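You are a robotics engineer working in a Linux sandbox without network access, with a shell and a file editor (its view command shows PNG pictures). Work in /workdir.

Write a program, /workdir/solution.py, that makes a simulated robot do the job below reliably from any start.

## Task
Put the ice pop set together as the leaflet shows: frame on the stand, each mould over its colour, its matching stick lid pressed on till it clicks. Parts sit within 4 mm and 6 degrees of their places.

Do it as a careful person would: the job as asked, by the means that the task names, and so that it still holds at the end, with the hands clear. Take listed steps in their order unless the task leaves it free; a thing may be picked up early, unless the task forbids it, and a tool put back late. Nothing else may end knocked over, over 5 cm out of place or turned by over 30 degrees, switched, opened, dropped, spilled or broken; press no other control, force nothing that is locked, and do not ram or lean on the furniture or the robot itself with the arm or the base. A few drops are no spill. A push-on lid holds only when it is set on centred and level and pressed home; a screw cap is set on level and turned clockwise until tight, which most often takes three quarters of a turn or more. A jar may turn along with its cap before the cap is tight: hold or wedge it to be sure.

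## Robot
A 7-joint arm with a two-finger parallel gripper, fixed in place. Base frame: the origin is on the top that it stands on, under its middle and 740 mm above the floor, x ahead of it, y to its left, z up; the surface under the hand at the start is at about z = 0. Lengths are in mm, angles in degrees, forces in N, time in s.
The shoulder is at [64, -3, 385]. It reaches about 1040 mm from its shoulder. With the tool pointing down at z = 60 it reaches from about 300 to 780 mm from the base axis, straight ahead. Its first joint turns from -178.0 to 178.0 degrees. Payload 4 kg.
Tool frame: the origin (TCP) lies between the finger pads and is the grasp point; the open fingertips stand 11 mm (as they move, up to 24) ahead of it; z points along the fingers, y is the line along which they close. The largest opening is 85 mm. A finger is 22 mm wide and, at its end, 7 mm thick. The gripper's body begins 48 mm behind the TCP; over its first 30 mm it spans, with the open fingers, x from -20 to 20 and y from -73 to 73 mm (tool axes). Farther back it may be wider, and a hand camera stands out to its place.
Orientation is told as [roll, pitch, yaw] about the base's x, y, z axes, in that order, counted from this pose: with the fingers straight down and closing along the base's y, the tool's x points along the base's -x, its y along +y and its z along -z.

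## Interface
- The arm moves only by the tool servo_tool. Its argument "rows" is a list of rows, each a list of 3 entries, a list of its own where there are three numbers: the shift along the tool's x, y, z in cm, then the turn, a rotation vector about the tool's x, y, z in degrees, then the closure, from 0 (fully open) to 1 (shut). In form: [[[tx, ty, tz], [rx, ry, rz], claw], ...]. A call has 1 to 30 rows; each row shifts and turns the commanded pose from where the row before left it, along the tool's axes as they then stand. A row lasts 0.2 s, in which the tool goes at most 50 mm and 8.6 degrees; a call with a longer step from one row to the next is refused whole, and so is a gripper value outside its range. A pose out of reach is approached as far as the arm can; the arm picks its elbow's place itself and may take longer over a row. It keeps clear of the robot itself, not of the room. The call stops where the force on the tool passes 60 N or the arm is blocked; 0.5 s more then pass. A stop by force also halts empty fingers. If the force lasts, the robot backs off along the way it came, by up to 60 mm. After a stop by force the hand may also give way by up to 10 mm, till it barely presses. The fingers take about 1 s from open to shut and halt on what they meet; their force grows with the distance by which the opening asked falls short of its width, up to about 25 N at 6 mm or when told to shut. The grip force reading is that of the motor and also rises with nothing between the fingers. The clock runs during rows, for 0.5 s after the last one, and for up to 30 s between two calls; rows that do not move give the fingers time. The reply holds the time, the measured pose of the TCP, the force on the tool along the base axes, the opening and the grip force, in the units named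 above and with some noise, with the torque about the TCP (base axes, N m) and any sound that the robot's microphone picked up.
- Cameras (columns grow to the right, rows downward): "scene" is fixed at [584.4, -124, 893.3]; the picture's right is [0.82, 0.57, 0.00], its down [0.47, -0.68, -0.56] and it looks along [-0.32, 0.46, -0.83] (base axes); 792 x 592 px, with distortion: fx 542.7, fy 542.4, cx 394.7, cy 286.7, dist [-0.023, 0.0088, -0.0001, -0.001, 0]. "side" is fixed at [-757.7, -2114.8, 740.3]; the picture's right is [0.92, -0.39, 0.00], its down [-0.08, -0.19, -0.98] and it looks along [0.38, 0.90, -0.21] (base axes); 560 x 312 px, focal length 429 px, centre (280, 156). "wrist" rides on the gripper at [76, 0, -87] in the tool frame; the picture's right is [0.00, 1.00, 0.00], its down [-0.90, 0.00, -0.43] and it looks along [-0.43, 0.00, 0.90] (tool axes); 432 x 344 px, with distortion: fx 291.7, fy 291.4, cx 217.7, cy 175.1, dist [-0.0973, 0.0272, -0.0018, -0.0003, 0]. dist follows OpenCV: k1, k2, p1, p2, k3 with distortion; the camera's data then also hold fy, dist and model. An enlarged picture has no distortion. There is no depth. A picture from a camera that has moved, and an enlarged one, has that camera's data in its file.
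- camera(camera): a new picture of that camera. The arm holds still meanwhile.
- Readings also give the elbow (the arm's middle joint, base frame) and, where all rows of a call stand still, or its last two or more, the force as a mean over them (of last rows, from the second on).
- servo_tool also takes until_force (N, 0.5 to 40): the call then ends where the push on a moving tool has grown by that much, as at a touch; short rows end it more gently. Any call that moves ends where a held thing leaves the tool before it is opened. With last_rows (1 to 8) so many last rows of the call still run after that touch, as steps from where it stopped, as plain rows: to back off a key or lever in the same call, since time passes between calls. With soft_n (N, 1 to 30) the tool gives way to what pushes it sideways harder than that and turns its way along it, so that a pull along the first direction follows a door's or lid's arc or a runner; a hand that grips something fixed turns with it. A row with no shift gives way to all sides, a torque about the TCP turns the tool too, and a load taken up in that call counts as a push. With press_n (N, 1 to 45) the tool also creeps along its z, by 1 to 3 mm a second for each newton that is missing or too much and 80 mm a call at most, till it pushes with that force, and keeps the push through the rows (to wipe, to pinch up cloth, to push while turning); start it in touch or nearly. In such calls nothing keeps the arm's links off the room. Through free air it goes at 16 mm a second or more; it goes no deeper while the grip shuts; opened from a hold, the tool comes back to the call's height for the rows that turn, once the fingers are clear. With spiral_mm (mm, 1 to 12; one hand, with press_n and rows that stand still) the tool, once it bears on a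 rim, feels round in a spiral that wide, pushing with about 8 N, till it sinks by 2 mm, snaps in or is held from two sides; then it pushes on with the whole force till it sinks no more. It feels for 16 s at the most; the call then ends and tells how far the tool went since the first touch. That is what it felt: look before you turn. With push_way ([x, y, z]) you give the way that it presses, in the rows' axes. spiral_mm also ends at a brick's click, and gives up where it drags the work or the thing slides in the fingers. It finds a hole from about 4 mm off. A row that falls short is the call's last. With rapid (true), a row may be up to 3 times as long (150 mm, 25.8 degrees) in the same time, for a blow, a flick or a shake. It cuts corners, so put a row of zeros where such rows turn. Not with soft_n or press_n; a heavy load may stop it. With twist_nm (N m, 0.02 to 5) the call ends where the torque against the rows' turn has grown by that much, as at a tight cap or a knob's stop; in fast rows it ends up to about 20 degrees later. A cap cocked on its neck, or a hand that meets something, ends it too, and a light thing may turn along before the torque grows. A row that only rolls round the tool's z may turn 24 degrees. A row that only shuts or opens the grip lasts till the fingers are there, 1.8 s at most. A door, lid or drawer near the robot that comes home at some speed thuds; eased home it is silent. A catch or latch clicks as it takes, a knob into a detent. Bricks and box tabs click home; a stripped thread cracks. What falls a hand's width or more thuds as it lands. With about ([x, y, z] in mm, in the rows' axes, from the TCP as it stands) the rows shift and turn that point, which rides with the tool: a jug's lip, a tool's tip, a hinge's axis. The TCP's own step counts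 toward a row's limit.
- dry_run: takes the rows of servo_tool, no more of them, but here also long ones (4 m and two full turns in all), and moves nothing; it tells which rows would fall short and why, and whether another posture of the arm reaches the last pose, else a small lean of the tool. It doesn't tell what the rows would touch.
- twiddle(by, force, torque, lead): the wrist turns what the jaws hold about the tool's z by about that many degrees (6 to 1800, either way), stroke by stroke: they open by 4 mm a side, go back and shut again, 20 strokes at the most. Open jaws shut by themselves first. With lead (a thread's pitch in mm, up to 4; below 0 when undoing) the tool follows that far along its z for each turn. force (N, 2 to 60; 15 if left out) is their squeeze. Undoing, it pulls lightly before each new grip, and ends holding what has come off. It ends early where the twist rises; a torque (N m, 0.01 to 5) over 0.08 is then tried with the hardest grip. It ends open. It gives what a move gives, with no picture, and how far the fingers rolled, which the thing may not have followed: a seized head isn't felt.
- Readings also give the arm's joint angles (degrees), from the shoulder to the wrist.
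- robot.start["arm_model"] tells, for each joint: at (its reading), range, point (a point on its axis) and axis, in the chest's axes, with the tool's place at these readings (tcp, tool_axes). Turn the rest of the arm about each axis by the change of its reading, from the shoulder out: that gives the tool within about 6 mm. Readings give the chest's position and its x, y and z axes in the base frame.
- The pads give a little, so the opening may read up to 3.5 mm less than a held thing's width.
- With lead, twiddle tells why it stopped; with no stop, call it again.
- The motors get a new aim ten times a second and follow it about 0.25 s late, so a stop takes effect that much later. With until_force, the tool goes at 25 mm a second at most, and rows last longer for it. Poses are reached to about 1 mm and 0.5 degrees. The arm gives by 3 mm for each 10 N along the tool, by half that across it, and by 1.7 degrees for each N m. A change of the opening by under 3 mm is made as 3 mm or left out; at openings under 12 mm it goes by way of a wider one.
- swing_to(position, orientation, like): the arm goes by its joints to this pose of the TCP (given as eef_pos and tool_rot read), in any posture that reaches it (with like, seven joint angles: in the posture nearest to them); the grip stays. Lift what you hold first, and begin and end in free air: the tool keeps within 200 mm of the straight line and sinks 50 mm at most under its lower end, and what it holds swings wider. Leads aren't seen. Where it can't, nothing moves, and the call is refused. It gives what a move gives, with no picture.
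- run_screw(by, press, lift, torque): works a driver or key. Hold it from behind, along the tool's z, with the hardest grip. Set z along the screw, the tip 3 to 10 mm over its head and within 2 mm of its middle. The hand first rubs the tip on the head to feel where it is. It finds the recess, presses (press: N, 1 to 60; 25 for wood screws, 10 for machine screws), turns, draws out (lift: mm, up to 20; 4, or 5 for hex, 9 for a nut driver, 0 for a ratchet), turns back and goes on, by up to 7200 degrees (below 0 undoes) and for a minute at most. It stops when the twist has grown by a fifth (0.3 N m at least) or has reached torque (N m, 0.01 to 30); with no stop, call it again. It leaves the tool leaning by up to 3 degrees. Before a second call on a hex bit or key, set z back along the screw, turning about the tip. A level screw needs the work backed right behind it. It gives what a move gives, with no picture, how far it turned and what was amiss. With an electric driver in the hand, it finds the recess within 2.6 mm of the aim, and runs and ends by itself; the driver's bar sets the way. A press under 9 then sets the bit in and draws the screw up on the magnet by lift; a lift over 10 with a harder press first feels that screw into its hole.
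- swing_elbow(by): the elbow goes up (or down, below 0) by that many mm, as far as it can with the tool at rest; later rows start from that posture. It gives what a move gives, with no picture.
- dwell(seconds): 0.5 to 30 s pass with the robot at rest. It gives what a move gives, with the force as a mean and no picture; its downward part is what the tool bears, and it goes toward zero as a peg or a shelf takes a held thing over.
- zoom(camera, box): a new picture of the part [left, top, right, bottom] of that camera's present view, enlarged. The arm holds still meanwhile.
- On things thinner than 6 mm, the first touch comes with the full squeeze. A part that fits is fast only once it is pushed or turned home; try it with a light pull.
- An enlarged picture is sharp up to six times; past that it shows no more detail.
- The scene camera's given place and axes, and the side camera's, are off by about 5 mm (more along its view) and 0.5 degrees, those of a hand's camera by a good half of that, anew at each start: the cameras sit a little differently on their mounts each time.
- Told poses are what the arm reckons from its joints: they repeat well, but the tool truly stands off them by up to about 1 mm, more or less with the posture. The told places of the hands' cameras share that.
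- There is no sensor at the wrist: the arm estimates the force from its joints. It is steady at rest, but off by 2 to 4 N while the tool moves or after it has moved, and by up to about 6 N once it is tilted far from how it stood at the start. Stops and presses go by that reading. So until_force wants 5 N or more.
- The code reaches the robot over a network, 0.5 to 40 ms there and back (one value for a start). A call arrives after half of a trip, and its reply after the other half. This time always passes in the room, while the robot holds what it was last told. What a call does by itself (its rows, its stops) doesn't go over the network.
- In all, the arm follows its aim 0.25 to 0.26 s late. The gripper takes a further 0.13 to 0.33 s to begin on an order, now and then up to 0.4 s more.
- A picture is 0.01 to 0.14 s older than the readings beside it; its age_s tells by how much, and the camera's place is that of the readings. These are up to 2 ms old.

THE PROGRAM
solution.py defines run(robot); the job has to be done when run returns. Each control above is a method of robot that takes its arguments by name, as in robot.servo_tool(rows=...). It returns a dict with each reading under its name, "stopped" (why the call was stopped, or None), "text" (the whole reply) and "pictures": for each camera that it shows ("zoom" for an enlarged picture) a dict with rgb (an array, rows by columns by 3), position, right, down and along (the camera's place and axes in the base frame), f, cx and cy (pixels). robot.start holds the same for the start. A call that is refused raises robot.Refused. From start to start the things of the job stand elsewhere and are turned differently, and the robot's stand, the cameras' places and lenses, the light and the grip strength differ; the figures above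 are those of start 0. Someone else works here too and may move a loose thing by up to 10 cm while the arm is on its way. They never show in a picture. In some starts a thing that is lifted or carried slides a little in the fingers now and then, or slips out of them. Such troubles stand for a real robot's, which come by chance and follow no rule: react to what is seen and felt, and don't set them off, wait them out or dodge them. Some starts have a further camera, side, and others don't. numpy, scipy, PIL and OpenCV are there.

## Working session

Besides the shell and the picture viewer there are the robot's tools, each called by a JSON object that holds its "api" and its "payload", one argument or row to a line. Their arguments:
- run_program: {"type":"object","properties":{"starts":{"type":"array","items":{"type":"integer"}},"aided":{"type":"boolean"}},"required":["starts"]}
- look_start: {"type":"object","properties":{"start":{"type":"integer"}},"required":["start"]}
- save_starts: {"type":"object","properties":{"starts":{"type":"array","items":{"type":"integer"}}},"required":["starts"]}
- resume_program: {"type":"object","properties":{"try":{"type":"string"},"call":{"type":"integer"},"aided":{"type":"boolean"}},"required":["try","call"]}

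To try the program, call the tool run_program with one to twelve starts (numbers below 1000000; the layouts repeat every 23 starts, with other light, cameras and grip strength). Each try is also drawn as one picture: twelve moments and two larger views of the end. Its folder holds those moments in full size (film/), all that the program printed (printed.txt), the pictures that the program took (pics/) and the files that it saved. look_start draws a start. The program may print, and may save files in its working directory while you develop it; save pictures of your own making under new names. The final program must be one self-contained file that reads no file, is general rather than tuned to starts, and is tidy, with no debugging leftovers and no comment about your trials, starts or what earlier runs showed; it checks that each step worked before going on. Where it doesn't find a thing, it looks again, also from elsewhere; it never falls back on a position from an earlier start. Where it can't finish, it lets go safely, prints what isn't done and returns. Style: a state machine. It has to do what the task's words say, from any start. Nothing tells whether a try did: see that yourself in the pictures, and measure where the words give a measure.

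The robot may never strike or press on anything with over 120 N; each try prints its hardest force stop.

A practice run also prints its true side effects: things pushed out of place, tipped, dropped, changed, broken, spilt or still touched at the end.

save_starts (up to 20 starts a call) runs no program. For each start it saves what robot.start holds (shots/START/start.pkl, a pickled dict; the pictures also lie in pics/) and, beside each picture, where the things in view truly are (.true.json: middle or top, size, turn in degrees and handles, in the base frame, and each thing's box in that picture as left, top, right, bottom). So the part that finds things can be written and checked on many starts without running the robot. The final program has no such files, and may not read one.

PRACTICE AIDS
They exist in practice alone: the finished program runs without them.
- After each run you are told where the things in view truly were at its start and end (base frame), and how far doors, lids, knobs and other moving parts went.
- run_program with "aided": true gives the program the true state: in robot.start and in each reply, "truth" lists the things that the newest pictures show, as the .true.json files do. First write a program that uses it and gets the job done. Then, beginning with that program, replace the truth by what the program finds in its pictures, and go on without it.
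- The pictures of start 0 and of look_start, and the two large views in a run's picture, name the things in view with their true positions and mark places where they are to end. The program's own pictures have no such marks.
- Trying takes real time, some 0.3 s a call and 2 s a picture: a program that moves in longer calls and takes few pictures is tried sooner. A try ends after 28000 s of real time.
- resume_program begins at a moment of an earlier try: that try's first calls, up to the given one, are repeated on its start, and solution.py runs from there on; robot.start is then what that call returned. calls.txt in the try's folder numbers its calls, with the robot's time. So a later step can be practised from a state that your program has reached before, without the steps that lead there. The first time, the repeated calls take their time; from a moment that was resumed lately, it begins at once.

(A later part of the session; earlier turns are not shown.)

```bash
cd /workdir; cat src/60_job.py
```

```text
# --------------------------------------------------------------------------- the state machine

MOST_SETBACKS = 8       # for one part
SNAP_LIMIT = 52.0       # the hardest press on a lid
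IN_JAWS = (2, 0.3, 4, 0.3, 2, 0.3)      # spreads for a held part, in the tool's axes


class Job:
    """Each state is a method that returns the next one; a Setback leads to recover."""

    def __init__(self, robot):
        self.robot, self.arm, self.world = robot, Arm(robot), World()
        self.cameras = {"wrist": Camera(), "scene": Camera()}
        self.eye = inverse(self.arm.T) @ told_place(robot.start["pictures"]["wrist"])
        self.part = self.move = self.origin = None
        self.held = self.held_bias = None       # the held part's pose in the tool's axes
        self.tries = self.inspections = self.setbacks = 0
        self.snapped = set()

    def run(self):
        state = self.find_stand
        while state is not None:
            try:
                state = state()
            except (Setback, self.robot.Refused) as setback:
                print(f"{state.__name__}: {setback}")
                self.setbacks += 1
                state = self.recover if self.setbacks < 60 else None
        left = [part.name for part in self.world.parts if not part.done or part.T is None]
        print("Not done: " + ", ".join(left) if left else "The ice pop set is put together.")

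    # ---- looking and travelling

    def view_of(self, reply, camera):
        """The hand camera's place is reckoned from the tool's, so that what it sees agrees with the fingers."""
        picture = reply["pictures"][camera]
        told = self.arm.T @ self.eye if camera == "wrist" else told_place(picture)
        return View(picture, self.cameras[camera], told, self.arm.screens())

    def look(self, camera="wrist"):
        view = self.view_of(self.robot.camera(camera=camera), camera)
        if self.held is not None:
            self.part.T = self.arm.T @ self.held
        if camera == "wrist" and self.world.board is not None:
            self.world.notice_changes(view, None if self.held is None else self.part)
        return view

    def airspace(self):
        """What the empty hand keeps clear of: all that is known, and wherever a part could have been put."""
        return self.world.obstacles() + [Box((-2000, -2000, 0), (2000, 2000, HIGHEST_PART))]

    def travel(self, target):
        if self.held is None:
            opening = round(max(self.arm.width, WIDEST * (1 - self.arm.claw)))
            legs = route(self.arm.aim, target, hand_skin(opening), self.airspace())
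        else:
            skin = loaded_skin(self.part.shape, inverse(self.held), self.move.grip.width)
            legs = route(self.arm.aim, target, skin, self.world.obstacles(self.part))
        if legs is None:
            raise Setback("there is no free way")
        for leg in legs:
            self.arm.move(leg)

    def aimed(self, point, distance, lean, spin):
        """A tool pose from which the hand camera sees a point well above the fingers."""
        T = pose_of(heading(point - SHOULDER), 0, 0, *lean, spin)
        T[:3, 3] = point - T[:3, :3] @ apply(self.eye, distance * unit(np.array([0, -0.14, 1])))
        return T

    def is_free(self, T):
        return strain(T) < math.inf and clearance(apply(T, hand_skin(85)), self.airspace()) > 15

    def look_around(self, point, distance, count, part=None):
        """Views of a point from different sides."""
        leans = [(0, 0)] + [tilt * towards(a)[:2] for tilt in (20, 40, 58) for a in range(0, 360, 45)]
        poses = [self.aimed(point, distance, lean, spin) for lean in leans for spin in range(-100, 101, 40)]
        around = point + Box((-15, -15, 0), (15, 15, 30)).corners()
        screens = [box for box in self.world.obstacles(part) if 8 < box.distance(point) < 300]
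        options = []
        for T in poses:
            eye = (T @ self.eye)[:3, 3]
            slant = angle_between(eye - point, UP)
            if slant < 60 and strain(T) < math.inf:
                options.append((strain(T) + 0.4 * max(slant, 15) + 60 * hidden_by(screens, eye, around).mean(), T, eye))
        views = []

        def cost(option):
            alike = sum(max(0, 36 - angle_between(option[2] - point, view.eye - point)) for view in views)
            return option[0] + 3 * alike + 0.08 * gap(option[1], self.arm.aim)[1]

        self.arm.claw = 0.0
        for _ in range(count):
            T = next((T for _, T, _ in sorted(options, key=cost) if self.is_free(T)), None)
            if T is not None:
                self.travel(T)
                views.append(self.look())
        return views

    def sweep(self, part):
        """Wide views: of where the part last was, from the scene camera, then of all the table."""
        if part.last is not None:
            yield from self.look_around(part.middle() * (1, 1, 0) + (0, 0, 50), 380, 1, part)
        yield self.look("scene")
        for x, y in ((0, 0), (0, 300), (0, -300), (200, 450), (-220, 400), (0, 550), (-250, 100), (220, -350)):
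            yield from self.look_around(apply(self.world.board, (x, y, 30)), 480, 1, part)
        yield self.look("scene")

    def hints(self, part, view):
        """Places at which a view suggests a part."""
        if part is self.world.frame:
            fits = [self.world.fit(part, T, [view], LOOSE, 12)
                    for z in (28, 60) for T in frame_guesses(view, z, self.world.board[:3, 3])[:3]]
            best = max(fits, key=lambda fit: fit.points)
            return [best.T[:3, 3]] if best.support > 0.35 else []
        spots = [(view.on_level(pixel, 45), area) for pixel, area in self.world.stain(part, view).blobs]
        return [point for point, area in spots if point is not None and 250 < area / view.scale(point) ** 2 < 7000
                and (np.abs(apply(inverse(self.world.board), point)[:2]) < (420, 650)).all()][:2]

    def search(self, part):
        tried = []
        for view in self.sweep(part):
            for hint in self.hints(part, view):
                if sum(np.linalg.norm(hint - other) < 50 for other in tried) < 2:
                    tried.append(hint)
                    views = self.look_around(hint, 330 if part is self.world.frame else 250, 3, part)
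                    if len(views) > 1 and any(self.world.recognise(part, views, anyhow) for anyhow in (False, True)):
                        return True
        return False

    # ---- getting to know the table

    def find_stand(self):
        world = self.world
        views = [self.view_of(self.robot.start, name) for name in self.cameras]
        for azimuth in (35, 0, 70, -35, -70, None):
            for view in views:
                T, slots = find_stand(view, STAND_TOP)
                if T is not None:
                    world.stand, world.stand_pose = Stand(slots), T
                    world.lay_out()
                    return self.calibrate
            if azimuth is not None:
                self.arm.move(glide(self.arm.aim, lifted(self.arm.aim, max(0.0, 400 - self.arm.aim[2, 3])), 40))
                self.arm.move(swing(self.arm.aim, pose_of(azimuth, 370, 400, 0, 0, 0)))
                views = [self.look(name) for name in self.cameras]
        return None

    def calibrate(self):
        """Views of the stand with the hand turned and leant tell where the hand camera truly sits."""
        world, views = self.world, []
        for lean, spin in (((0, 0), 80), ((28, 8), 20), ((0, 8), -70), ((-28, 8), -10)):
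            poses = (self.aimed(world.stand_pose[:3, 3], distance, lean, spin) for distance in (260, 300, 350))
            T = next(filter(self.is_free, poses), None)
            if T is not None:
                self.travel(T)
                views.append(self.look())
        sightings = [(T, slots) for T, slots in (find_stand(view, STAND_TOP) for view in views) if T is not None]
        if sightings:
            world.stand_pose, world.stand = sightings[0][0], Stand(sightings[0][1])
        T, support = calibrate(self.cameras["wrist"], world.stand, world.stand_pose, views)
        if len(views) < 3 or support < 0.6:
            self.cameras["wrist"].mount = np.eye(4)
            raise Setback("the stand's patches were not made out")
        world.stand_pose = T
        world.lay_out()
        return self.survey

    def survey(self):
        world, views = self.world, []
        for x, y, distance, count in ((40, -230, 380, 2), (105, 0, 330, 2), (-40, 290, 400, 2), (130, 330, 420, 2)):
            views += self.look_around(apply(world.board, (x, y, 45)), distance, count)
        leaflet = find_leaflet(views, world.board @ shift(x=208))
        world.leaflet = leaflet.T if leaflet.support > 0.4 else None
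        for part in (world.frame, *world.lids.values(), *world.moulds.values()):
            world.recognise(part, views[2:4] if part is world.frame else views)
        return self.choose

    # ---- one part after the other

    def choose(self):
        """Find what is lost, then take up the first part that is not in its place."""
        world = self.world
        for part in world.parts:
            if part.T is None and part.setbacks < MOST_SETBACKS:
                self.part = part
                if not self.search(part):
                    part.setbacks += MOST_SETBACKS // 2
                part.done = part.done and self.in_place(part)
                return self.choose
        for part in world.parts:
            base = {FRAME: None, MOULD: world.frame, LID: world.moulds.get(part.colour)}[part.shape]
            if not part.done and part.setbacks < MOST_SETBACKS and (base is None or base.done):
                self.part = part
                return self.plan
        return self.inspect

    def in_place(self, part, distance=3.0, angle=4.0):
        world = self.world
        if part.T is None or (part.colour and (world.frame if part.shape is MOULD else world.moulds[part.colour]).T is None):
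            return False
        goal = nearest_twin(world.goal(part), part.T)
        centre = shift(*part.shape.centre)
        off, turned = gap(goal @ centre, part.T @ centre)
        return off < distance and turned < angle

    def plan(self):
        part = self.part
        if self.in_place(part) and (part.shape is not LID or part.colour in self.snapped):
            part.done = True
            return self.choose
        self.move = Planner(self.world, part).next_move()
        if self.move is None:
            part.setbacks += 2
            raise Setback(f"no way to move the {part.name} was found")
        return self.approach

    def approach(self):
        """Come over the part and make sure that it is still there."""
        part, move = self.part, self.move
        self.arm.claw = 1 - move.opening / WIDEST
        self.travel(lifted(move.pick, HOVER))
        view = self.look()
        if any(other.T is None and other.setbacks < MOST_SETBACKS for other in self.world.parts):
            return self.choose
        fit = self.world.fit(part, part.T, [view], EXACT)
        if fit.support < 0.55:
            raise Setback(f"the {part.name} is not where it was")
        distance, angle = gap(fit.T, part.T)
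        move.pick, part.T = fit.T @ inverse(part.T) @ move.pick, fit.T
        if distance > 4 or angle > 5:
            part.setbacks += 0.25
            return self.choose
        return self.take

    def take(self):
        arm, part, move = self.arm, self.part, self.move
        arm.open(move.opening)
        arm.move(glide(arm.aim, lifted(move.pick, HOVER - 10), 10))
        if arm.feel_down(move.pick) and arm.T[2, 3] - move.pick[2, 3] > 3:
            raise Setback(f"the fingers met something on the way to the {part.name}")
        error = inverse(arm.T) @ move.pick
        arm.close()
        if not -4.5 < arm.width - move.grip.width < 2.5:
            raise Setback(f"the jaws did not close on the {part.name}")
        self.origin, self.tries = part.T, 0
        self.held = shift(error[0, 3], 0, error[2, 3]) @ turn(y=vector_of(error[:3, :3])[1]) @ inverse(move.grip.T)
        self.held_bias = np.eye(4)
        self.held_bias = inverse(self.seen_in_hand(self.look())) @ self.held
        return self.carry

    def seen_in_hand(self, view):
        """The held part's pose in the tool's axes, as a view shows it."""
        fit = self.world.fit(self.part, self.arm.T @ self.held, [view], IN_JAWS, 6, self.arm.T[:3, :3])
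        return inverse(self.arm.T) @ fit.T @ self.held_bias if fit.support > 0.4 else self.held

    def seat(self):
        """The tool's pose with the held part at its target."""
        return self.move.target @ inverse(self.held)

    def carry(self):
        """Bring the part over its target, and look at both."""
        rise = 12 + (self.part.shape.entry if self.move.final or self.part.shape is LID else 12)
        self.travel(lifted(self.seat(), rise))
        view = self.look()
        self.held = self.seen_in_hand(view)
        self.part.T = self.arm.T @ self.held
        if self.move.final:
            self.sight_target(view)
        self.arm.move(glide(self.arm.aim, lifted(self.seat(), rise - 4), 10))
        return self.lower

    def sight_target(self, view):
        """Bring up to date the pose of what receives the held part."""
        world, part = self.world, self.part
        if part is not world.frame:
            fit = world.fit(world.frame, world.frame.T, [view], EXACT, 4)
            if fit.support > 0.6:
                world.frame.T = fit.T
        self.move.target = nearest_twin(world.goal(part), self.move.target)

    def lower(self):
        arm, part, seat = self.arm, self.part, self.seat()
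        slack = {FRAME: 4.5, MOULD: 14, LID: 5.5}[part.shape] if self.move.final else 8
        arm.heard = ""
        arm.feel_down(lifted(seat, -4 if self.move.final or part.shape is MOULD else 0))
        if self.move.final and self.holds() and arm.T[2, 3] - seat[2, 3] > slack:
            arm.feel_around(9, 4)
            if arm.T[2, 3] > seat[2, 3] + 1:
                arm.feel_down(lifted(arm.aim, seat[2, 3] - 4 - arm.aim[2, 3]))
        if not self.holds() or arm.T[2, 3] - seat[2, 3] > slack:
            raise Setback(f"the {part.name} did not go down to its place")
        return self.press if self.move.final and part.shape is LID else self.release

    def holds(self):
        return self.held is not None and self.arm.width > self.move.grip.width - 6

    def press(self):
        """Press the lid in small steps until it clicks, keeping the yielding arm on its line."""
        arm = self.arm
        line, start, free = arm.T[:3, 3].copy(), arm.aim, min(arm.force[2], 3.0)
        while "snap" not in arm.heard and arm.force[2] - free < SNAP_LIMIT and arm.aim[2, 3] > line[2] - 36:
            if arm.send([shift(*0.7 * (line - arm.T[:3, 3])[:2], -2.5) @ arm.aim]):
                break
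        eased = lifted(start, arm.T[2, 3] + 0.5 - start[2, 3])
        arm.send(glide(arm.aim, eased, 8))
        if "snap" in arm.heard:
            self.snapped.add(self.part.colour)
        return self.release

    def release(self):
        arm, part = self.arm, self.part
        part.T, self.held = self.move.target, None
        arm.open(self.move.grip.width + RELEASE_GAP)
        arm.move(glide(arm.aim, lifted(arm.aim, HOVER + 5), 25))
        return self.check

    def check(self):
        """See where the part has come to rest."""
        part = self.part
        view = self.look()
        fit = None if part.T is None else self.world.fit(part, part.T, [view], EXACT)
        if fit is None or fit.support < 0.55:
            raise Setback(f"the {part.name} is not as it was set down")
        part.T = fit.T
        part.setbacks += 0.5
        return self.plan

    def recover(self):
        """After a setback: try again with what is still held; else let go, rise and look anew."""
        arm, part = self.arm, self.part
        if part is not None:
            part.setbacks += 1
        if self.holds():
            self.tries += 1
            if self.tries == 2:
                self.move = dataclasses.replace(self.move, target=self.origin, final=False)
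            if self.tries < 4:
                arm.move(glide(arm.aim, lifted(arm.aim, 12), 10))
                return self.carry
            arm.feel_down(lifted(arm.aim, -arm.aim[2, 3]))
        if self.held is not None:
            part.T, self.held = arm.T @ self.held, None
        if arm.claw == 1:
            arm.open(arm.width + RELEASE_GAP)
        if arm.aim[2, 3] < 170:
            arm.move(glide(arm.aim, lifted(arm.aim, min(70, 180 - arm.aim[2, 3])), 25))
        if part is None:
            return self.find_stand if self.setbacks < 4 else None
        part.lose()
        return self.choose

    def inspect(self):
        """A last look at the whole set, which leaves the hand clear above it."""
        world = self.world
        self.inspections += 1
        views = self.look_around(apply(world.stand_pose, (0, 0, 70)), 320, 3)
        doubtful = False
        for part in world.parts:
            if part.done and part.T is not None and not world.covered(part):
                fit = world.fit(part, part.T, views, (3, 3, 3, 2, 2, 3), 4)
                if fit.support > 0.45:
                    part.T = fit.T
                if fit.support <= 0.45 or not self.in_place(part, 4, 6):
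                    part.lose()
            doubtful |= part.done and part.T is None
        return self.choose if doubtful and self.inspections < 3 else None


def run(robot):
    Job(robot).run()
```

```bash
cd /workdir; cat dev/lib.py dev/see.py dev/odd.py dev/t2.py; ls runs; nproc; free -g
```

```text
import glob,pickle,json,sys,time
for f in sorted(glob.glob('/workdir/src/*.py')): exec(compile(open(f).read(),f,'exec'))
def load_start(i): return pickle.load(open(f'/workdir/shots/{i}/start.pkl','rb'))
def truth_of(i):
    T={}
    for c in('scene','wrist','side'):
        for t in json.load(open(f'/workdir/shots/{i}/pics/000_{c}.true.json'))['things']: T[t['name']]=t
    f=T['white frame']; a=math.radians(f['yaw']+90)
    T.setdefault('steel stand',dict(centre=[f['centre'][0]-180*math.cos(a),f['centre'][1]-180*math.sin(a),43],yaw=f['yaw']))
    return T
def overlay(view,items,sc=3,pad=25,size=None):
    im=cv2.resize(np.clip(view.rgb[...,::-1],0,255).astype(np.uint8),None,fx=sc,fy=sc,interpolation=cv2.INTER_CUBIC); allp=[]
    for shape,T in items:
        for P,_,_,tint in shape.outlines(apply(inverse(T),view.eye),1.5,'x'):
            if not len(P): continue
            u=(view.project(apply(T,P))+.5)*sc-.5; allp.append(u)
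            for q in u: cv2.circle(im,(int(round(q[0]*8)),int(round(q[1]*8))),6,(255,255,0) if tint else (255,0,255),-1,cv2.LINE_AA,3)
    if pad is not None and allp:
        u=np.vstack(allp); lo=np.maximum(u.min(0)-pad,0).astype(int); hi=(u.max(0)+pad).astype(int); im=im[lo[1]:hi[1],lo[0]:hi[0]]
    return im
def tile(ims,cols,fn,cell=None):
    ims=[i for i in ims if i.size]
    if cell: ims=[cv2.resize(i,None,fx=min(cell/i.shape[0],cell/i.shape[1]),fy=min(cell/i.shape[0],cell/i.shape[1]),interpolation=cv2.INTER_AREA) for i in ims]
    h=max(i.shape[0] for i in ims); w=max(i.shape[1] for i in ims); t=[]
    for i in ims:
        c=np.zeros((h,w,3),np.uint8); c[:i.shape[0],:i.shape[1]]=i; t.append(c)
    while len(t)%cols: t.append(np.zeros_like(t[0]))
    cv2.imwrite(fn,np.vstack([np.hstack(t[k:k+cols]) for k in range(0,len(t),cols)]))
def show(T): return f'{np.round(T[:3,3],1)} yaw {heading(T[:3,0]):.1f} axis {np.round(T[:3,2],3)}'
def load_run(d): return {v['call']:v for v in pickle.load(open(glob.glob(f'/workdir/runs/{d}*/views.pkl')[0],'rb'))}
def revive(r):
    cam=Camera(); cam.mount=r['mount']; v=View.__new__(View); v.camera=cam
    v.screens=[b.moved(r['tool']) for b in finger_boxes(r['width'])]; v.rgb=r['rgb'].astype(np.float32); v.size=np.array(v.rgb.shape[1::-1])
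    v.told,v.focal,v.middle,v.dist=r['told'],r['focal'],r['middle'],r['dist']; v.masks=v.colour_masks(); return v
def world_of(r):
    w=World(); w.stand=Stand(r['slots']); w.stand_pose=r['stand']; w.lay_out(); w.leaflet=r['leaflet']
    for p in w.parts: p.T,p.last=r['parts'][p.name]
    return w,{p.name:p for p in w.parts}
def draw_fit(w,p,T,v,sc=4,pad=40,reach=1.5):
    im=cv2.resize(np.clip(v.rgb[...,::-1],0,255).astype(np.uint8),None,fx=sc,fy=sc,interpolation=cv2.INTER_CUBIC); allp=[]
    screens=w.obstacles(p)
    def dot(q,c,r=10): cv2.circle(im,(int(round(((q[0]+.5)*sc-.5)*8)),int(round(((q[1]+.5)*sc-.5)*8))),r,c,-1,cv2.LINE_AA,3)
    for P,_,_,tint in p.shape.outlines(apply(inverse(T),v.eye),2,'x'):
        if not len(P): continue
        W=apply(T,P); u=v.project(W); sh=v.shows(W,screens); allp.append(u*sc)
        for q,s in zip(u,sh): dot(q,(255,255,0) if s else (0,0,0),8)
    m=Match(v,p.shape,T,p.colour,reach,screens,w.kin(p))
    for q in m.edges: dot(q,(255,0,255),12)
    u=np.vstack(allp); lo=np.maximum(u.min(0)-pad,0).astype(int); hi=(u.max(0)+pad).astype(int)
    return im[lo[1]:hi[1],lo[0]:hi[0]]
exec(open('/workdir/dev/lib.py').read())
R=load_run(sys.argv[1]); ims=[]
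for a in sys.argv[2:]:
    c,_,n=a.partition(':'); r=R[max(k for k in R if k<=int(c))]; v=revive(r); w,P=world_of(r); p=P[n.replace('_',' ') or r['part']]
    T=p.T if p.T is not None else p.last
    f=w.fit(p,T,[v],IN_JAWS,6,r['tool'][:3,:3]) if r['held'] is not None and not n else w.fit(p,T,[v],EXACT)
    print(a,r['call'],p.name,show(f.T),round(f.support,2))
    im=draw_fit(w,p,f.T,v).copy(); cv2.putText(im,a,(3,18),0,.7,(255,255,255),2); ims.append(im)
tile(ims,min(5,len(ims)),'/workdir/dev/g.png')
import sys,glob,re,os
for d in sorted(sum((glob.glob(f'/workdir/runs/{a}*') for a in sys.argv[1:]),[])):
    f=d+'/log.txt' if os.path.exists(d+'/log.txt') else d+'/printed.txt'
    L=open(f).read().split('\n'); print('==',os.path.basename(d))
    sv=False
    for l in L:
        l=re.sub(r' +',' ',l).replace('[ ','[')
        if ' inspect ' in l: sv=True
        if sv and l.startswith(' ') and '#' not in l and 'lost' not in l: continue
        m=re.search(r'ERR \[([^\]]*)\] (\S+)',l); bad=False
        if m: bad=max(abs(float(x)) for x in m.group(1).split())>2.5 or abs(float(m.group(2)))>3
        m=re.search(r'slid \[([^\]]*)\]',l)
        if m: bad|=max(abs(float(x)) for x in m.group(1).split())>1.5
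        m=re.search(r'(approach|check|take) .* (\d\.\d\d)/\d\.\d\d$',l)
        if m: bad|=float(m.group(2))<0.68
        routine=re.match(r'#\d+ \d+s cpu\d+ (approach|check|take|carry|lower|press|survey|inspect|calibrate)',l) or (' plan ' in l and 'final True' in l) or (l.startswith(' ') and 'lost' not in l and '!' not in l and 'gone' not in l) or "'snap'" in l or not l
        if 'leaflet None' in l: bad=True
        if bad or not routine: print(l[:190])
exec(open('/workdir/dev/lib.py').read())
def true_world(i):
    tr=truth_of(i); w=World(); st=tr['steel stand']
    w.stand=Stand({'red':(-68,36),'orange':(0,36),'yellow':(68,36),'green':(-68,-36),'blue':(0,-36),'purple':(68,-36)})
    w.stand_pose=shift(*st['centre'][:2],22)@turn(z=st['yaw']); w.lay_out()
    if 'leaflet' in tr: l=tr['leaflet']; w.leaflet=shift(*l['centre'][:2])@turn(z=l['yaw']+90)@shift(x=-96.5)
    else: w.leaflet=w.board@shift(x=205)
    w.frame.T=w.board@shift(105,0,28)@turn(z=90)
    for c,(v,u) in dict(blue=(-55,-235),yellow=(20,-235),orange=(95,-235),red=(-55,-320),purple=(20,-320),green=(95,-320)).items():
        w.lids[c].T=w.board@shift(v,u,80)@turn(z=90)
        t=tr[c+' pop mould']
        if t['tilt']<5: w.moulds[c].T=shift(*t['centre'][:2],14)@turn(z=t['yaw'])
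        else:
            out=np.array(t['centre'])-w.board[:3,3]
            o=[shift(*t['centre'][:2],t['centre'][2]+.5)@turn(z=t['yaw']+k)@(turn(x=89) if t['centre'][2]<15 else turn(y=89))@shift(z=-42.5) for k in((0,180))]
            w.moulds[c].T=max(o,key=lambda T:T[:3,2]@out)
    return w
if __name__=='__main__':
  for i in map(int,sys.argv[1:]):
    w=true_world(i); out=[]
    for p in w.parts:
        for k in range(5):
            t=time.time(); m=Planner(w,p).next_move()
            if m is None: out.append(f'{p.name}: NONE {np.round(p.middle())} {time.time()-t:.0f}s'); p.T=w.goal(p); break
            g=m.grip
            if g.cost>0 or time.time()-t>2: out.append(f"{p.name}: w{g.width} lean{angle_between(g.T[:3,2],-UP):.0f} tilt{angle_between(m.pick[:3,2],-UP):.0f} c{m.cost:.0f} {'' if m.final else '->'+str(np.round(apply(inverse(w.board),m.target[:3,3])))} {time.time()-t:.0f}s")
            p.T=m.target
            if m.final: break
    print(i,' | '.join(out),flush=True)
003_start0
004_start0
005_start0
006_start0
007_start3
008_start3
009_start0
009_start6
009_start8
009_start9
2
               total        used        free      shared  buff/cache   available
Mem:               3           0           3           0           0           3
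Swap:              0           0           0
```

```bash
cd /workdir; cat runs/009_start8/printed.txt | cut -c1-200
```

```text
#8 11s cpu0 calibrate stand [274.3 220.2  22.4  -0.   -0.  -90.3] mount [-1.8  0.1  1.5 -0.3 -0.2 -0. ] true [275.0, 220.0, 43.0]
#24 30s cpu17 survey leaflet [ 212.1 -111.9    0.     0.    -0.    -0.2]
      frame [453.9 220.1  34.4] y89.7 t0.1 ERR [-1.1  0.1  0.4] -0.3 tilt 0
      yellow mould [471.2 570.1  56.6] y109.8 t0.0 ERR [-0.8 -0.9 -0.4] 0.8 tilt 0
      orange mould [204.8 473.8  56.6] y86.2 t0.0 ERR [-2.2 -0.2 -0.4] -0.8 tilt 0
      red mould [399.6 689.6  11.2] y-172.7 t89.0 ERR [-0.4 -1.4  0.2] 0.3 tilt 89
      purple mould [258.9 393.5  56.7] y108.8 t0.1 ERR [-2.1 -0.5 -0.3] -1.2 tilt 0
      blue mould [326.1 690.6  21.3] y97.5 t89.0 ERR [ 0.1 -0.4  0.3] -0.5 tilt 89
      green mould [516.6 501.7  56.6] y39.1 t0.1 ERR [-0.4 -1.3 -0.4] 1.1 tilt 0
      yellow lid [369.1 -15.1  66.2] y90.6 t0.0 ERR [-0.9 -0.1  0.2] 0.6 tilt 0
      orange lid [444.  -15.2  66.2] y90.0 t0.0 ERR [-1.  -0.2  0.2] -0.0 tilt 0
      red lid [293.8 -99.3  66.1] y89.8 t0.0 ERR [-1.2  0.7  0.1] -0.2 tilt 0
      purple lid [368.7 -99.6  66.1] y89.5 t0.0 ERR [-1.3  0.4  0.1] -0.5 tilt 0
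      blue lid [294.3 -14.6  66.1] y90.3 t0.0 ERR [-0.7  0.4  0.1] 0.3 tilt 0
      green lid [443.7 -99.8  66.1] y90.0 t0.0 ERR [-1.3  0.2  0.1] -0.0 tilt 0
#24 30s cpu0 plan frame w12 lean0 open34 c4 final True [274. 220.  66.]
#27 52s cpu0 approach [454.2 220.7  34.4] y89.8 t0.2 ERR [-0.8  0.7  0.4] -0.2 tilt 0 0.98/0.57
#31 56s cpu0 take w11.9 bias [ 0.4 -0.2 -0.1 -0.1 -0.1  0.2] 0.96/0.34
#36 60s cpu0 carry slid [ 0.1  0.1 -0.1  0.1 -0.1 -0. ] [274.5 220.7  96. ] y89.6 t0.2 ERR [-0.5  0.7  0. ] -0.4 tilt 0 0.86/0.34
#37 62s cpu0 lower left [ 0.4  0.2 -0.2] F [-0.2  1.3  0.5]
#40 64s cpu0 check [274.5 220.3  72.4] y89.5 t0.1 ERR [-0.5  0.3  0.4] -0.5 tilt 0 0.95/0.49
#40 64s cpu0 plan yellow mould w24 lean8 open46 c11 final True [310. 152.  22.]
#44 71s cpu0 approach [470.5 571.2  56.5] y109.0 t0.1 ERR [-1.5  0.2 -0.5] 0.0 tilt 0 0.90/1.00
#48 76s cpu0 take w23.5 bias [-0.5 -0.4  1.2 -0.2  0.2 -0.1] 0.95/0.58
#53 82s cpu0 carry slid [ 0.1  0.  -0.   0.   0.   0. ] [310.5 152.2 121. ] y89.5 t0.2 ERR [-0.5  0.2 -0. ] -0.5 tilt 0 0.96/0.58 0.98/0.43
#54 85s cpu0 lower left [ 1.4 -0.7 -0.5] F [0.8 0.7 0.3]
#57 87s cpu0 check [311.5 152.1  64.7] y89.7 t0.0 ERR [-0.5  0.1 -0.3] -0.3 tilt 0 0.83/1.00
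#57 87s cpu0 plan orange mould w24 lean0 open46 c2 final True [311. 221.  22.]
#60 92s cpu0 approach [206.  473.9  56.5] y86.5 t0.1 ERR [-1.  -0.1 -0.5] -0.5 tilt 0 0.91/1.00
#64 97s cpu0 take w23.5 bias [-0.3 -0.3  1.3 -0.1 -0.  -0. ] 0.93/0.57
#69 103s cpu0 carry slid [ 0.1  0.  -0.2  0.  -0.4  0. ] [311.6 221.1 122.7] y89.6 t0.7 ERR [-0.4 -0.9 -0.3] 0.6 tilt 1 0.80/0.57 0.97/0.47
#70 106s cpu0 lower left [ 0.7 -0.  -0.2] F [ 0.7  1.  -0.3]
#73 109s cpu0 check [311.4 221.9  64.7] y89.5 t0.0 ERR [-0.6 -0.1 -0.3] -0.5 tilt 0 0.89/1.00
#73 109s cpu2 plan red mould w42 lean105 open64 c112 final False [388. 361.  25.]
#76 116s cpu0 approach [399.1 690.9  10.9] y-172.8 t89.0 ERR [-0.9 -0.1 -0.1] 0.2 tilt 89 0.96/1.00
#80 121s cpu0 take w42.2 bias [-0.5 -0.2  0.4  0.   0.3 -0.2] 0.88/0.90
#85 129s cpu0 carry slid [ 0.1  0.   0.2  0.  -0.1 -0. ] [424.7 340.1  48.4] y59.6 t89.2 ERR [-0.3 -0.9 -0.6] -0.4 tilt 89 0.86/0.90
#86 130s cpu0 lower left [-0.4  0.3 -0. ] F [0.  2.7 0.6]
#89 133s cpu0 check [424.2 340.1  25. ] y59.8 t88.9 ERR [0.2 0.1 0. ] -0.2 tilt 89 0.96/1.00
#89 133s cpu1 plan red mould w44 lean50 open66 c76 final False [425. 340.  14.]
#93 139s cpu0 approach [423.8 341.1  24.8] y59.4 t89.0 ERR [-0.2  1.1 -0.2] -0.6 tilt 89 0.85/0.77
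#97 144s cpu0 take w43.9 bias [-1.3 -0.2  2.  -0.1 -0.  -0. ] 0.82/0.55
#102 150s cpu0 carry slid [-0.4  0.1  0.4  0.  -0.3  0.1] [425.1 339.7  79.5] y59.9 t0.3 ERR [ 0.1 -0.3  0.5] -0.1 tilt 1 0.94/0.82
#103 151s cpu0 lower left [ 0.1  1.2 -0. ] F [-0.1  4.8 -2. ]
#106 154s cpu0 check [424.7 339.5  56.4] y59.4 t0.0 ERR [-0.3 -0.5 -0.6] 0.4 tilt 0 0.90/1.00
#106 154s cpu0 plan red mould w24 lean0 open46 c2 final True [311. 288.  22.]
#110 159s cpu0 approach [423.7 339.8  56.2] y59.5 t0.1 ERR [-1.3 -0.2 -0.8] 0.5 tilt 0 0.91/1.00
#114 164s cpu0 take w23.5 bias [-0.6 -0.2  1.  -0.1  0.5 -0. ] 0.96/0.57
#119 168s cpu0 carry slid [-0.2 -0.   0.2 -0.  -0.2  0. ] [311.5 288.2 120.6] y89.3 t0.3 ERR [-0.5  0.2 -0.4] 0.3 tilt 0 0.83/0.57 0.98/0.41
#120 171s cpu0 lower left [ 0.4  0.3 -0.7] F [-0.3 -0.1  6.5]
#123 173s cpu0 check [311.3 290.2  64.7] y89.8 t0.0 ERR [-0.7  0.2 -0.3] -0.2 tilt 0 0.89/1.00
#123 173s cpu0 plan purple mould w24 lean8 open46 c9 final True [238. 153.  22.]
#127 177s cpu0 approach [259.9 394.1  56.5] y110.0 t0.2 ERR [-1.1  0.1 -0.5] 0.0 tilt 0 0.81/1.00
#131 182s cpu0 take w23.5 bias [-0.8 -0.3  1.7 -0.1  0.5 -0. ] 0.87/0.67
#136 186s cpu0 carry slid [-0.9 -0.  -5.5  0.   0.1 -0. ] [237.7 153.5 125.8] y89.9 t0.3 ERR [-0.3  0.5 -0.2] -0.1 tilt 0 0.86/0.68 0.93/0.30
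#137 190s cpu0 lower left [-0.4 -1.1 -0.2] F [0.5 0.5 0.8]
#140 192s cpu0 check [238.6 152.1  64.7] y89.8 t0.0 ERR [-0.4  0.1 -0.3] -0.2 tilt 0 0.78/1.00
#140 192s cpu1 plan blue mould w24 lean105 open46 c57 final False [382. 340.  35.]
#144 199s cpu0 approach [324.7 690.2  21.2] y98.1 t89.0 ERR [-1.3 -0.8  0.2] 0.1 tilt 89 0.93/0.90
#148 204s cpu0 take w24.1 bias [ 0.1 -0.2  1.6  0.1 -1.5 -0.3] 0.90/0.39
#153 210s cpu0 carry slid [ 0.2  0.2 -0.1 -0.   0.6  0.1] [424.4 339.3  59. ] y2.7 t88.3 ERR [-0.6  0.3  0. ] -1.3 tilt 89 0.92/0.47
#154 212s cpu0 lower left [0.2 0.6 0.3] F [0.  1.5 0.5]
#157 214s cpu0 check [424.9 339.4  35.1] y0.1 t89.0 ERR [-1.1  0.4  0.1] 0.1 tilt 89 0.93/1.00
#157 214s cpu0 plan blue mould w24 lean50 open46 c40 final False [425. 340.  14.]
#161 219s cpu0 approach [424.1 339.6  34.8] y-0.4 t89.1 ERR [-1.9  0.6 -0.2] -0.4 tilt 89 0.89/0.88
#165 224s cpu0 take w23.5 bias [ 0.7 -0.2 -4.3 -0.1  1.6 -0.1] 0.55/0.74
#169 229s cpu0 carry slid [ 0. -0.  0.  0.  0.  0.] [425.1 338.8  80.7] y-0.2 t0.1 ERR [-29.9  -1.2   9.7] -0.2 tilt 19 0.29/0.72
lower: the blue mould did not go down to its place
#174 233s cpu0 carry slid [ 0. -0.  0.  0.  0.  0.] [424.8 339.1  80.3] y-0.3 t0.4 ERR [-29.2  -0.9   9.3] -0.3 tilt 19 0.26/0.71
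lower: the blue mould did not go down to its place
#180 240s cpu0 carry slid [ 0. -0.  0.  0.  0.  0.] [423.7 338.9  61.3] y0.3 t89.7 ERR [12.7 -0.1 21.3] 0.3 tilt 83 0.30/0.61
lower: the blue mould did not go down to its place
#186 245s cpu0 carry slid [ 0. -0.  0.  0.  0.  0.] [423.9 339.3  58.2] y6.9 t88.6 ERR [13.9  0.3 17.2] 3.9 tilt 88 0.31/0.63
lower: the blue mould did not go down to its place
#199 262s cpu1 choose blue mould [409.8 338.9  35. ] y3.2 t89.0 ERR [-1.2 -0.1  0. ] 2.2 tilt 89 0.58/1.00 0.83/1.00 0.53/1.00
#199 262s cpu0 plan blue mould w24 lean50 open46 c40 final False [425. 340.  14.]
#202 267s cpu0 approach [409.4 339.2  34.8] y2.9 t89.2 ERR [-1.6  0.2 -0.2] 1.9 tilt 89 0.90/0.88
#206 272s cpu0 take w23.5 bias [ 0.4 -0.2 -4.5 -0.1  1.6 -0.1] 0.58/0.74
#211 279s cpu0 carry slid [-1.6  0.1  5.4  0.  -1.7  0. ] [426.8 339.6  75.3] y-0.2 t1.6 ERR [ 2.8 -0.4 -4.7] -0.2 tilt 0 0.88/0.65
#212 280s cpu0 lower left [ 0.3  0.3 -3.9] F [ 0.3  5.4 -2.5]
#215 282s cpu0 check [424.  340.3  56.4] y-0.6 t0.0 ERR [ 1.   0.3 -0.6] -0.6 tilt 0 0.92/1.00
#215 282s cpu0 plan blue mould w24 lean0 open46 c3 final True [239. 221.  22.]
#219 287s cpu0 approach [423.2 339.8  56.2] y-0.4 t0.0 ERR [ 0.2 -0.2 -0.8] -0.4 tilt 0 0.90/1.00
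#223 291s cpu0 take w23.5 bias [-0.5 -0.1  1.1 -0.  -0.3 -0. ] 0.92/0.57
      #225 ! stopped in row 4: the held thing left the tool; the commanded pose is now the measured one {'heard': 'thud'} [368.4, 310.5, 211.2] [0.9, 1.4, 0.7] 0.0
carry: the arm did not get to its pose
#234 305s cpu1 choose blue mould [394.3 324.8  56.3] y11.1 t0.0 ERR [ 0.3 -1.2 -0.7] 0.1 tilt 0 0.83/1.00 0.45/1.00 0.45/1.00
#234 305s cpu0 plan blue mould w24 lean0 open46 c3 final True [239. 221.  22.]
#236 309s cpu0 approach [394.1 325.1  56.2] y11.3 t0.0 ERR [ 0.1 -0.9 -0.8] 0.3 tilt 0 0.91/1.00
#240 313s cpu0 take w23.5 bias [-0.7 -0.2  1.6 -0.1  0.5 -0. ] 0.95/0.57
#245 319s cpu0 carry slid [ 0.2 -0.1 -0.3 -0.  -0.1 -0. ] [238.8 221.3 121.3] y89.7 t0.3 ERR [-0.2 -0.7  0.3] -0.3 tilt 0 0.92/0.57 0.96/0.25
#246 322s cpu0 lower left [-1.3 -0.2 -0.3] F [-0.1  0.6  0.6]
#249 324s cpu0 check [238.7 221.1  64.7] y90.0 t0.0 ERR [-0.3  0.1 -0.3] 0.0 tilt 0 0.86/1.00
#249 324s cpu0 plan green mould w24 lean0 open46 c2 final True [239. 289.  22.]
#252 328s cpu0 approach [516.  503.9  56.5] y37.8 t0.1 ERR [-1.   0.9 -0.5] -0.2 tilt 0 0.88/1.00
#256 332s cpu0 take w23.5 bias [-0.8 -0.2  2.1 -0.1  0.6 -0. ] 0.85/0.57
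#261 340s cpu0 carry slid [ 0.  -0.  -0.1 -0.  -0.1 -0. ] [239.5 289.7 121.2] y89.6 t0.3 ERR [-0.5 -0.3  0.2] -0.4 tilt 0 0.91/0.57 0.93/0.24
#262 343s cpu0 lower left [-0.3  0.3  0.3] F [-0.1  1.8  1.8]
#265 345s cpu0 check [238.6 289.1  64.7] y89.5 t0.0 ERR [-0.4  0.1 -0.3] 0.5 tilt 0 0.86/1.00
#265 345s cpu0 plan yellow lid w12 lean0 open34 c16 final True [312. 152. 107.]
#268 351s cpu0 approach [369.5 -15.2  66. ] y90.1 t0.0 ERR [-0.5 -0.2 -0. ] 0.1 tilt 0 0.90/1.00
#272 356s cpu0 take w11.9 bias [-1.4 -0.2  2.8  0.  -0.1 -0. ] 0.98/0.38
#277 364s cpu0 carry slid [ 0.6  0.1 -0.7 -0.  -0.2  0. ] [311.6 152.5 165.7] y-90.2 t0.3 ERR [-0.4  0.5  0.7] -0.2 tilt 0 0.94/0.38 0.97/0.23
#278 367s cpu0 lower left [0.5 0.3 3.6] F [0.8 0.7 1. ]
      #282 !  {'heard': 'snap'} [312.2, 151.2, 136.7] [-0.5, -0.1, 27.0] 11.9
#283 371s cpu0 press 5 calls snap left [ 0.2 -0.9  2.3]
#286 373s cpu0 check [311.7 150.2  93.1] y-90.4 t0.0 ERR [-0.3 -0.8 -0.9] -0.4 tilt 0 0.94/0.90
#286 373s cpu0 plan orange lid w12 lean0 open34 c16 final True [311. 222. 107.]
#289 379s cpu0 approach [444.4 -15.3  66. ] y89.9 t0.0 ERR [-0.6 -0.3  0. ] -0.1 tilt 0 0.89/1.00
#293 384s cpu0 take w11.9 bias [-0.9 -0.2  1.7  0.  -0.  -0. ] 0.98/0.39
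#298 392s cpu0 carry slid [ 0.4  0.  -1.  -0.1  0.  -0. ] [311.1 222.1 166.7] y-90.8 t0.2 ERR [0.1 0.1 0.7] 0.2 tilt 0 0.91/0.44 0.97/0.26
#299 396s cpu0 lower left [ 0.6 -0.4  2.8] F [0.1 1.8 1.7]
      #303 !  {'heard': 'snap'} [312.0, 221.3, 136.2] [-1.7, 0.2, 24.8] 11.9
#304 399s cpu0 press 5 calls snap left [ 0.8 -0.2  1.7]
#307 401s cpu0 check [312.1 220.7  93.2] y-90.5 t0.0 ERR [ 0.1 -0.3 -0.8] 0.5 tilt 0 0.96/0.82
#307 401s cpu0 plan red lid w12 lean0 open34 c19 final True [311. 290. 107.]
#310 408s cpu0 approach [ 294.6 -100.    65.9] y89.8 t0.0 ERR [-0.4 -0.  -0.1] -0.2 tilt 0 0.91/1.00
#314 412s cpu0 take w11.9 bias [-0.4 -0.2  1.7 -0.  -0.  -0. ] 0.98/0.40
#319 420s cpu0 carry slid [ 0.3 -0.  -0.5  0.  -0.1  0. ] [311.1 290.3 166.7] y-90.2 t0.2 ERR [-0.9  0.3  0.7] -0.2 tilt 0 0.71/0.35 0.97/0.16
      #320 ! stopped in row 15: the force on the tool changed by as much as was asked; the commanded pose now lies on the row's line, as far along as the tool got {'heard': 'snap'} [311.5, 289.0, 137.
#320 424s cpu0 lower left [ 0.2 -0.6  1.9] F [-0.5  0.4  0.4]
#321 424s cpu0 press 1 calls snap left [ 0.3 -0.4  2. ]
#324 426s cpu0 check [311.3 288.9  93.1] y-90.0 t0.0 ERR [-0.7 -1.1 -0.9] 0.0 tilt 0 0.94/0.86
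#324 426s cpu0 plan purple lid w12 lean8 open34 c23 final True [239. 152. 107.]
#327 433s cpu0 approach [369.6 -99.8  65.9] y90.0 t0.0 ERR [-0.4  0.2 -0.1] -0.0 tilt 0 0.90/0.88
#331 437s cpu0 take w11.9 bias [-0.6 -0.2  1.7 -0.   0.2  0. ] 0.97/0.35
#336 445s cpu0 carry slid [ 0.3 -0.  -0.6 -0.1 -0.2 -0. ] [237.6 152.  166. ] y-90.2 t0.1 ERR [-0.4  0.   0. ] -0.2 tilt 0 0.81/0.39 0.99/0.13
#337 449s cpu0 lower left [0.3 0.5 2.6] F [0.2 1.4 1. ]
      #340 !  {'heard': 'snap'} [238.6, 154.7, 139.0] [-0.6, 0.7, 20.1] 11.9
#341 452s cpu0 press 4 calls snap left [-0.2  1.   1.3]
#344 454s cpu0 check [238.1 152.8  93.2] y-90.3 t0.0 ERR [ 0.1 -0.2 -0.8] -0.3 tilt 0 0.92/0.88
#344 454s cpu0 plan blue lid w26 lean8 open48 c33 final True [239. 221. 107.]
#346 457s cpu0 approach [294.8 -15.   65.8] y89.7 t0.1 ERR [-0.2  0.  -0.2] -0.3 tilt 0 0.90/0.70
#350 461s cpu0 take w25.8 bias [-0.2 -0.1  0.8 -0.  -0.7 -0. ] 0.97/0.37
#355 466s cpu0 carry slid [ 0.1  0.1 -0.3 -0.   0.3 -0.1] [238.9 220.5 166.9] y90.3 t0.4 ERR [-0.1 -0.5 -0.1] 0.3 tilt 0 0.89/0.62 0.97/0.32
#356 470s cpu0 lower left [ 0.6 -0.2  1.8] F [0.5 1.5 1.4]
      #359 !  {'heard': 'snap'} [241.3, 221.2, 138.4] [0.0, 0.2, 18.1] 25.8
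#360 472s cpu0 press 4 calls snap left [ 0.3 -0.   0.8]
#363 474s cpu0 check [238.2 221.2  93.1] y90.1 t0.1 ERR [-0.8 -0.8 -0.9] 0.1 tilt 0 0.95/0.61
#363 474s cpu0 plan green lid w12 lean0 open34 c15 final True [239. 289. 107.]
#366 479s cpu0 approach [ 444.6 -100.1   65.9] y90.0 t0.0 ERR [-0.4 -0.1 -0.1] -0.0 tilt 0 0.91/1.00
#370 484s cpu0 take w11.9 bias [-1.  -0.1  1.6 -0.   0.  -0. ] 0.98/0.40
#375 494s cpu0 carry slid [ 0.8  0.  -2.  -0.1  0.1 -0. ] [239.3 289.5 168. ] y-90.7 t0.1 ERR [0.3 0.5 2. ] 0.3 tilt 0 0.77/0.46 0.96/0.15
#376 497s cpu0 lower left [ 0.4 -0.3  3.6] F [0.3 0.1 1.6]
      #379 !  {'heard': 'snap'} [238.9, 288.3, 136.5] [0.1, -1.1, 17.4] 11.9
#380 500s cpu0 press 4 calls snap left [-0.2 -0.4  2.4]
#383 502s cpu0 check [238.2 287.6  93.2] y-91.2 t0.0 ERR [-0.8 -0.4 -0.8] -0.2 tilt 0 0.84/0.86
#389 510s cpu1 inspect       frame [275.  220.1  72.8] y89.7 t0.4 ERR [ 0.  -0.9  0.8] -0.3 tilt 0
      yellow mould [311.5 152.1  64.7] y89.7 t0.0 ERR [-0.5  0.1 -0.3] -0.3 tilt 0
      orange mould [311.4 221.9  64.7] y89.5 t0.0 ERR [-0.6  0.9 -0.3] -0.5 tilt 0
      red mould [311.3 290.2  64.7] y89.8 t0.0 ERR [-0.7  0.2 -0.3] -0.2 tilt 0
      purple mould [238.6 152.1  64.7] y89.8 t0.0 ERR [ 0.6 -0.9 -0.3] -0.2 tilt 0
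      blue mould [238.7 221.1  64.7] y90.0 t0.0 ERR [-0.3 -0.9 -0.3] 0.0 tilt 0
      green mould [238.6 289.1  64.7] y89.5 t0.0 ERR [-0.4  1.1 -0.3] -0.5 tilt 0
      yellow lid [311.5 150.8  94.8] y-89.8 t0.7 ERR [-0.5 -1.2  0.8] 0.2 tilt 0
      orange lid [311.8 220.3  94.3] y-90.7 t0.4 ERR [-0.2 -0.7  0.3] 0.3 tilt 0
      red lid [311.6 288.8  93.6] y-90.2 t0.2 ERR [-0.4 -1.2 -0.4] -0.2 tilt 0
      purple lid [237.6 153.1  94.3] y-91.3 t0.9 ERR [-0.4  0.1  0.3] -1.3 tilt 0
      blue lid [238.  221.5  94.3] y89.5 t0.8 ERR [-1.  -0.5  0.3] -0.5 tilt 0
      green lid [238.4 287.3  93.6] y-91.0 t0.3 ERR [-0.6 -0.7 -0.4] -0.0 tilt 0 0.89 0.82 0.87 0.89 0.64 0.74 0.86
The ice pop set is put together.
```

```bash
cd /workdir; python dev/see.py 009_start8 165 169 206 211 272
```

```text
165 165 blue mould [385.3 339.3  35. ] yaw 0.5 axis [0.999 0.003 0.042] 0.54
169 168 blue mould [433.6 338.7  30.4] yaw -0.2 axis [0.042 0.    0.999] 0.36
206 206 blue mould [370.4 339.1  35.1] yaw 4.5 axis [0.999 0.018 0.041] 0.59
211 210 blue mould [424.8 339.9  36.3] yaw -0.2 axis [-0.    -0.002  1.   ] 0.84
272 272 yellow lid [369.3 -14.3  77.9] yaw 90.2 axis [0.003 0.006 1.   ] 0.98
```

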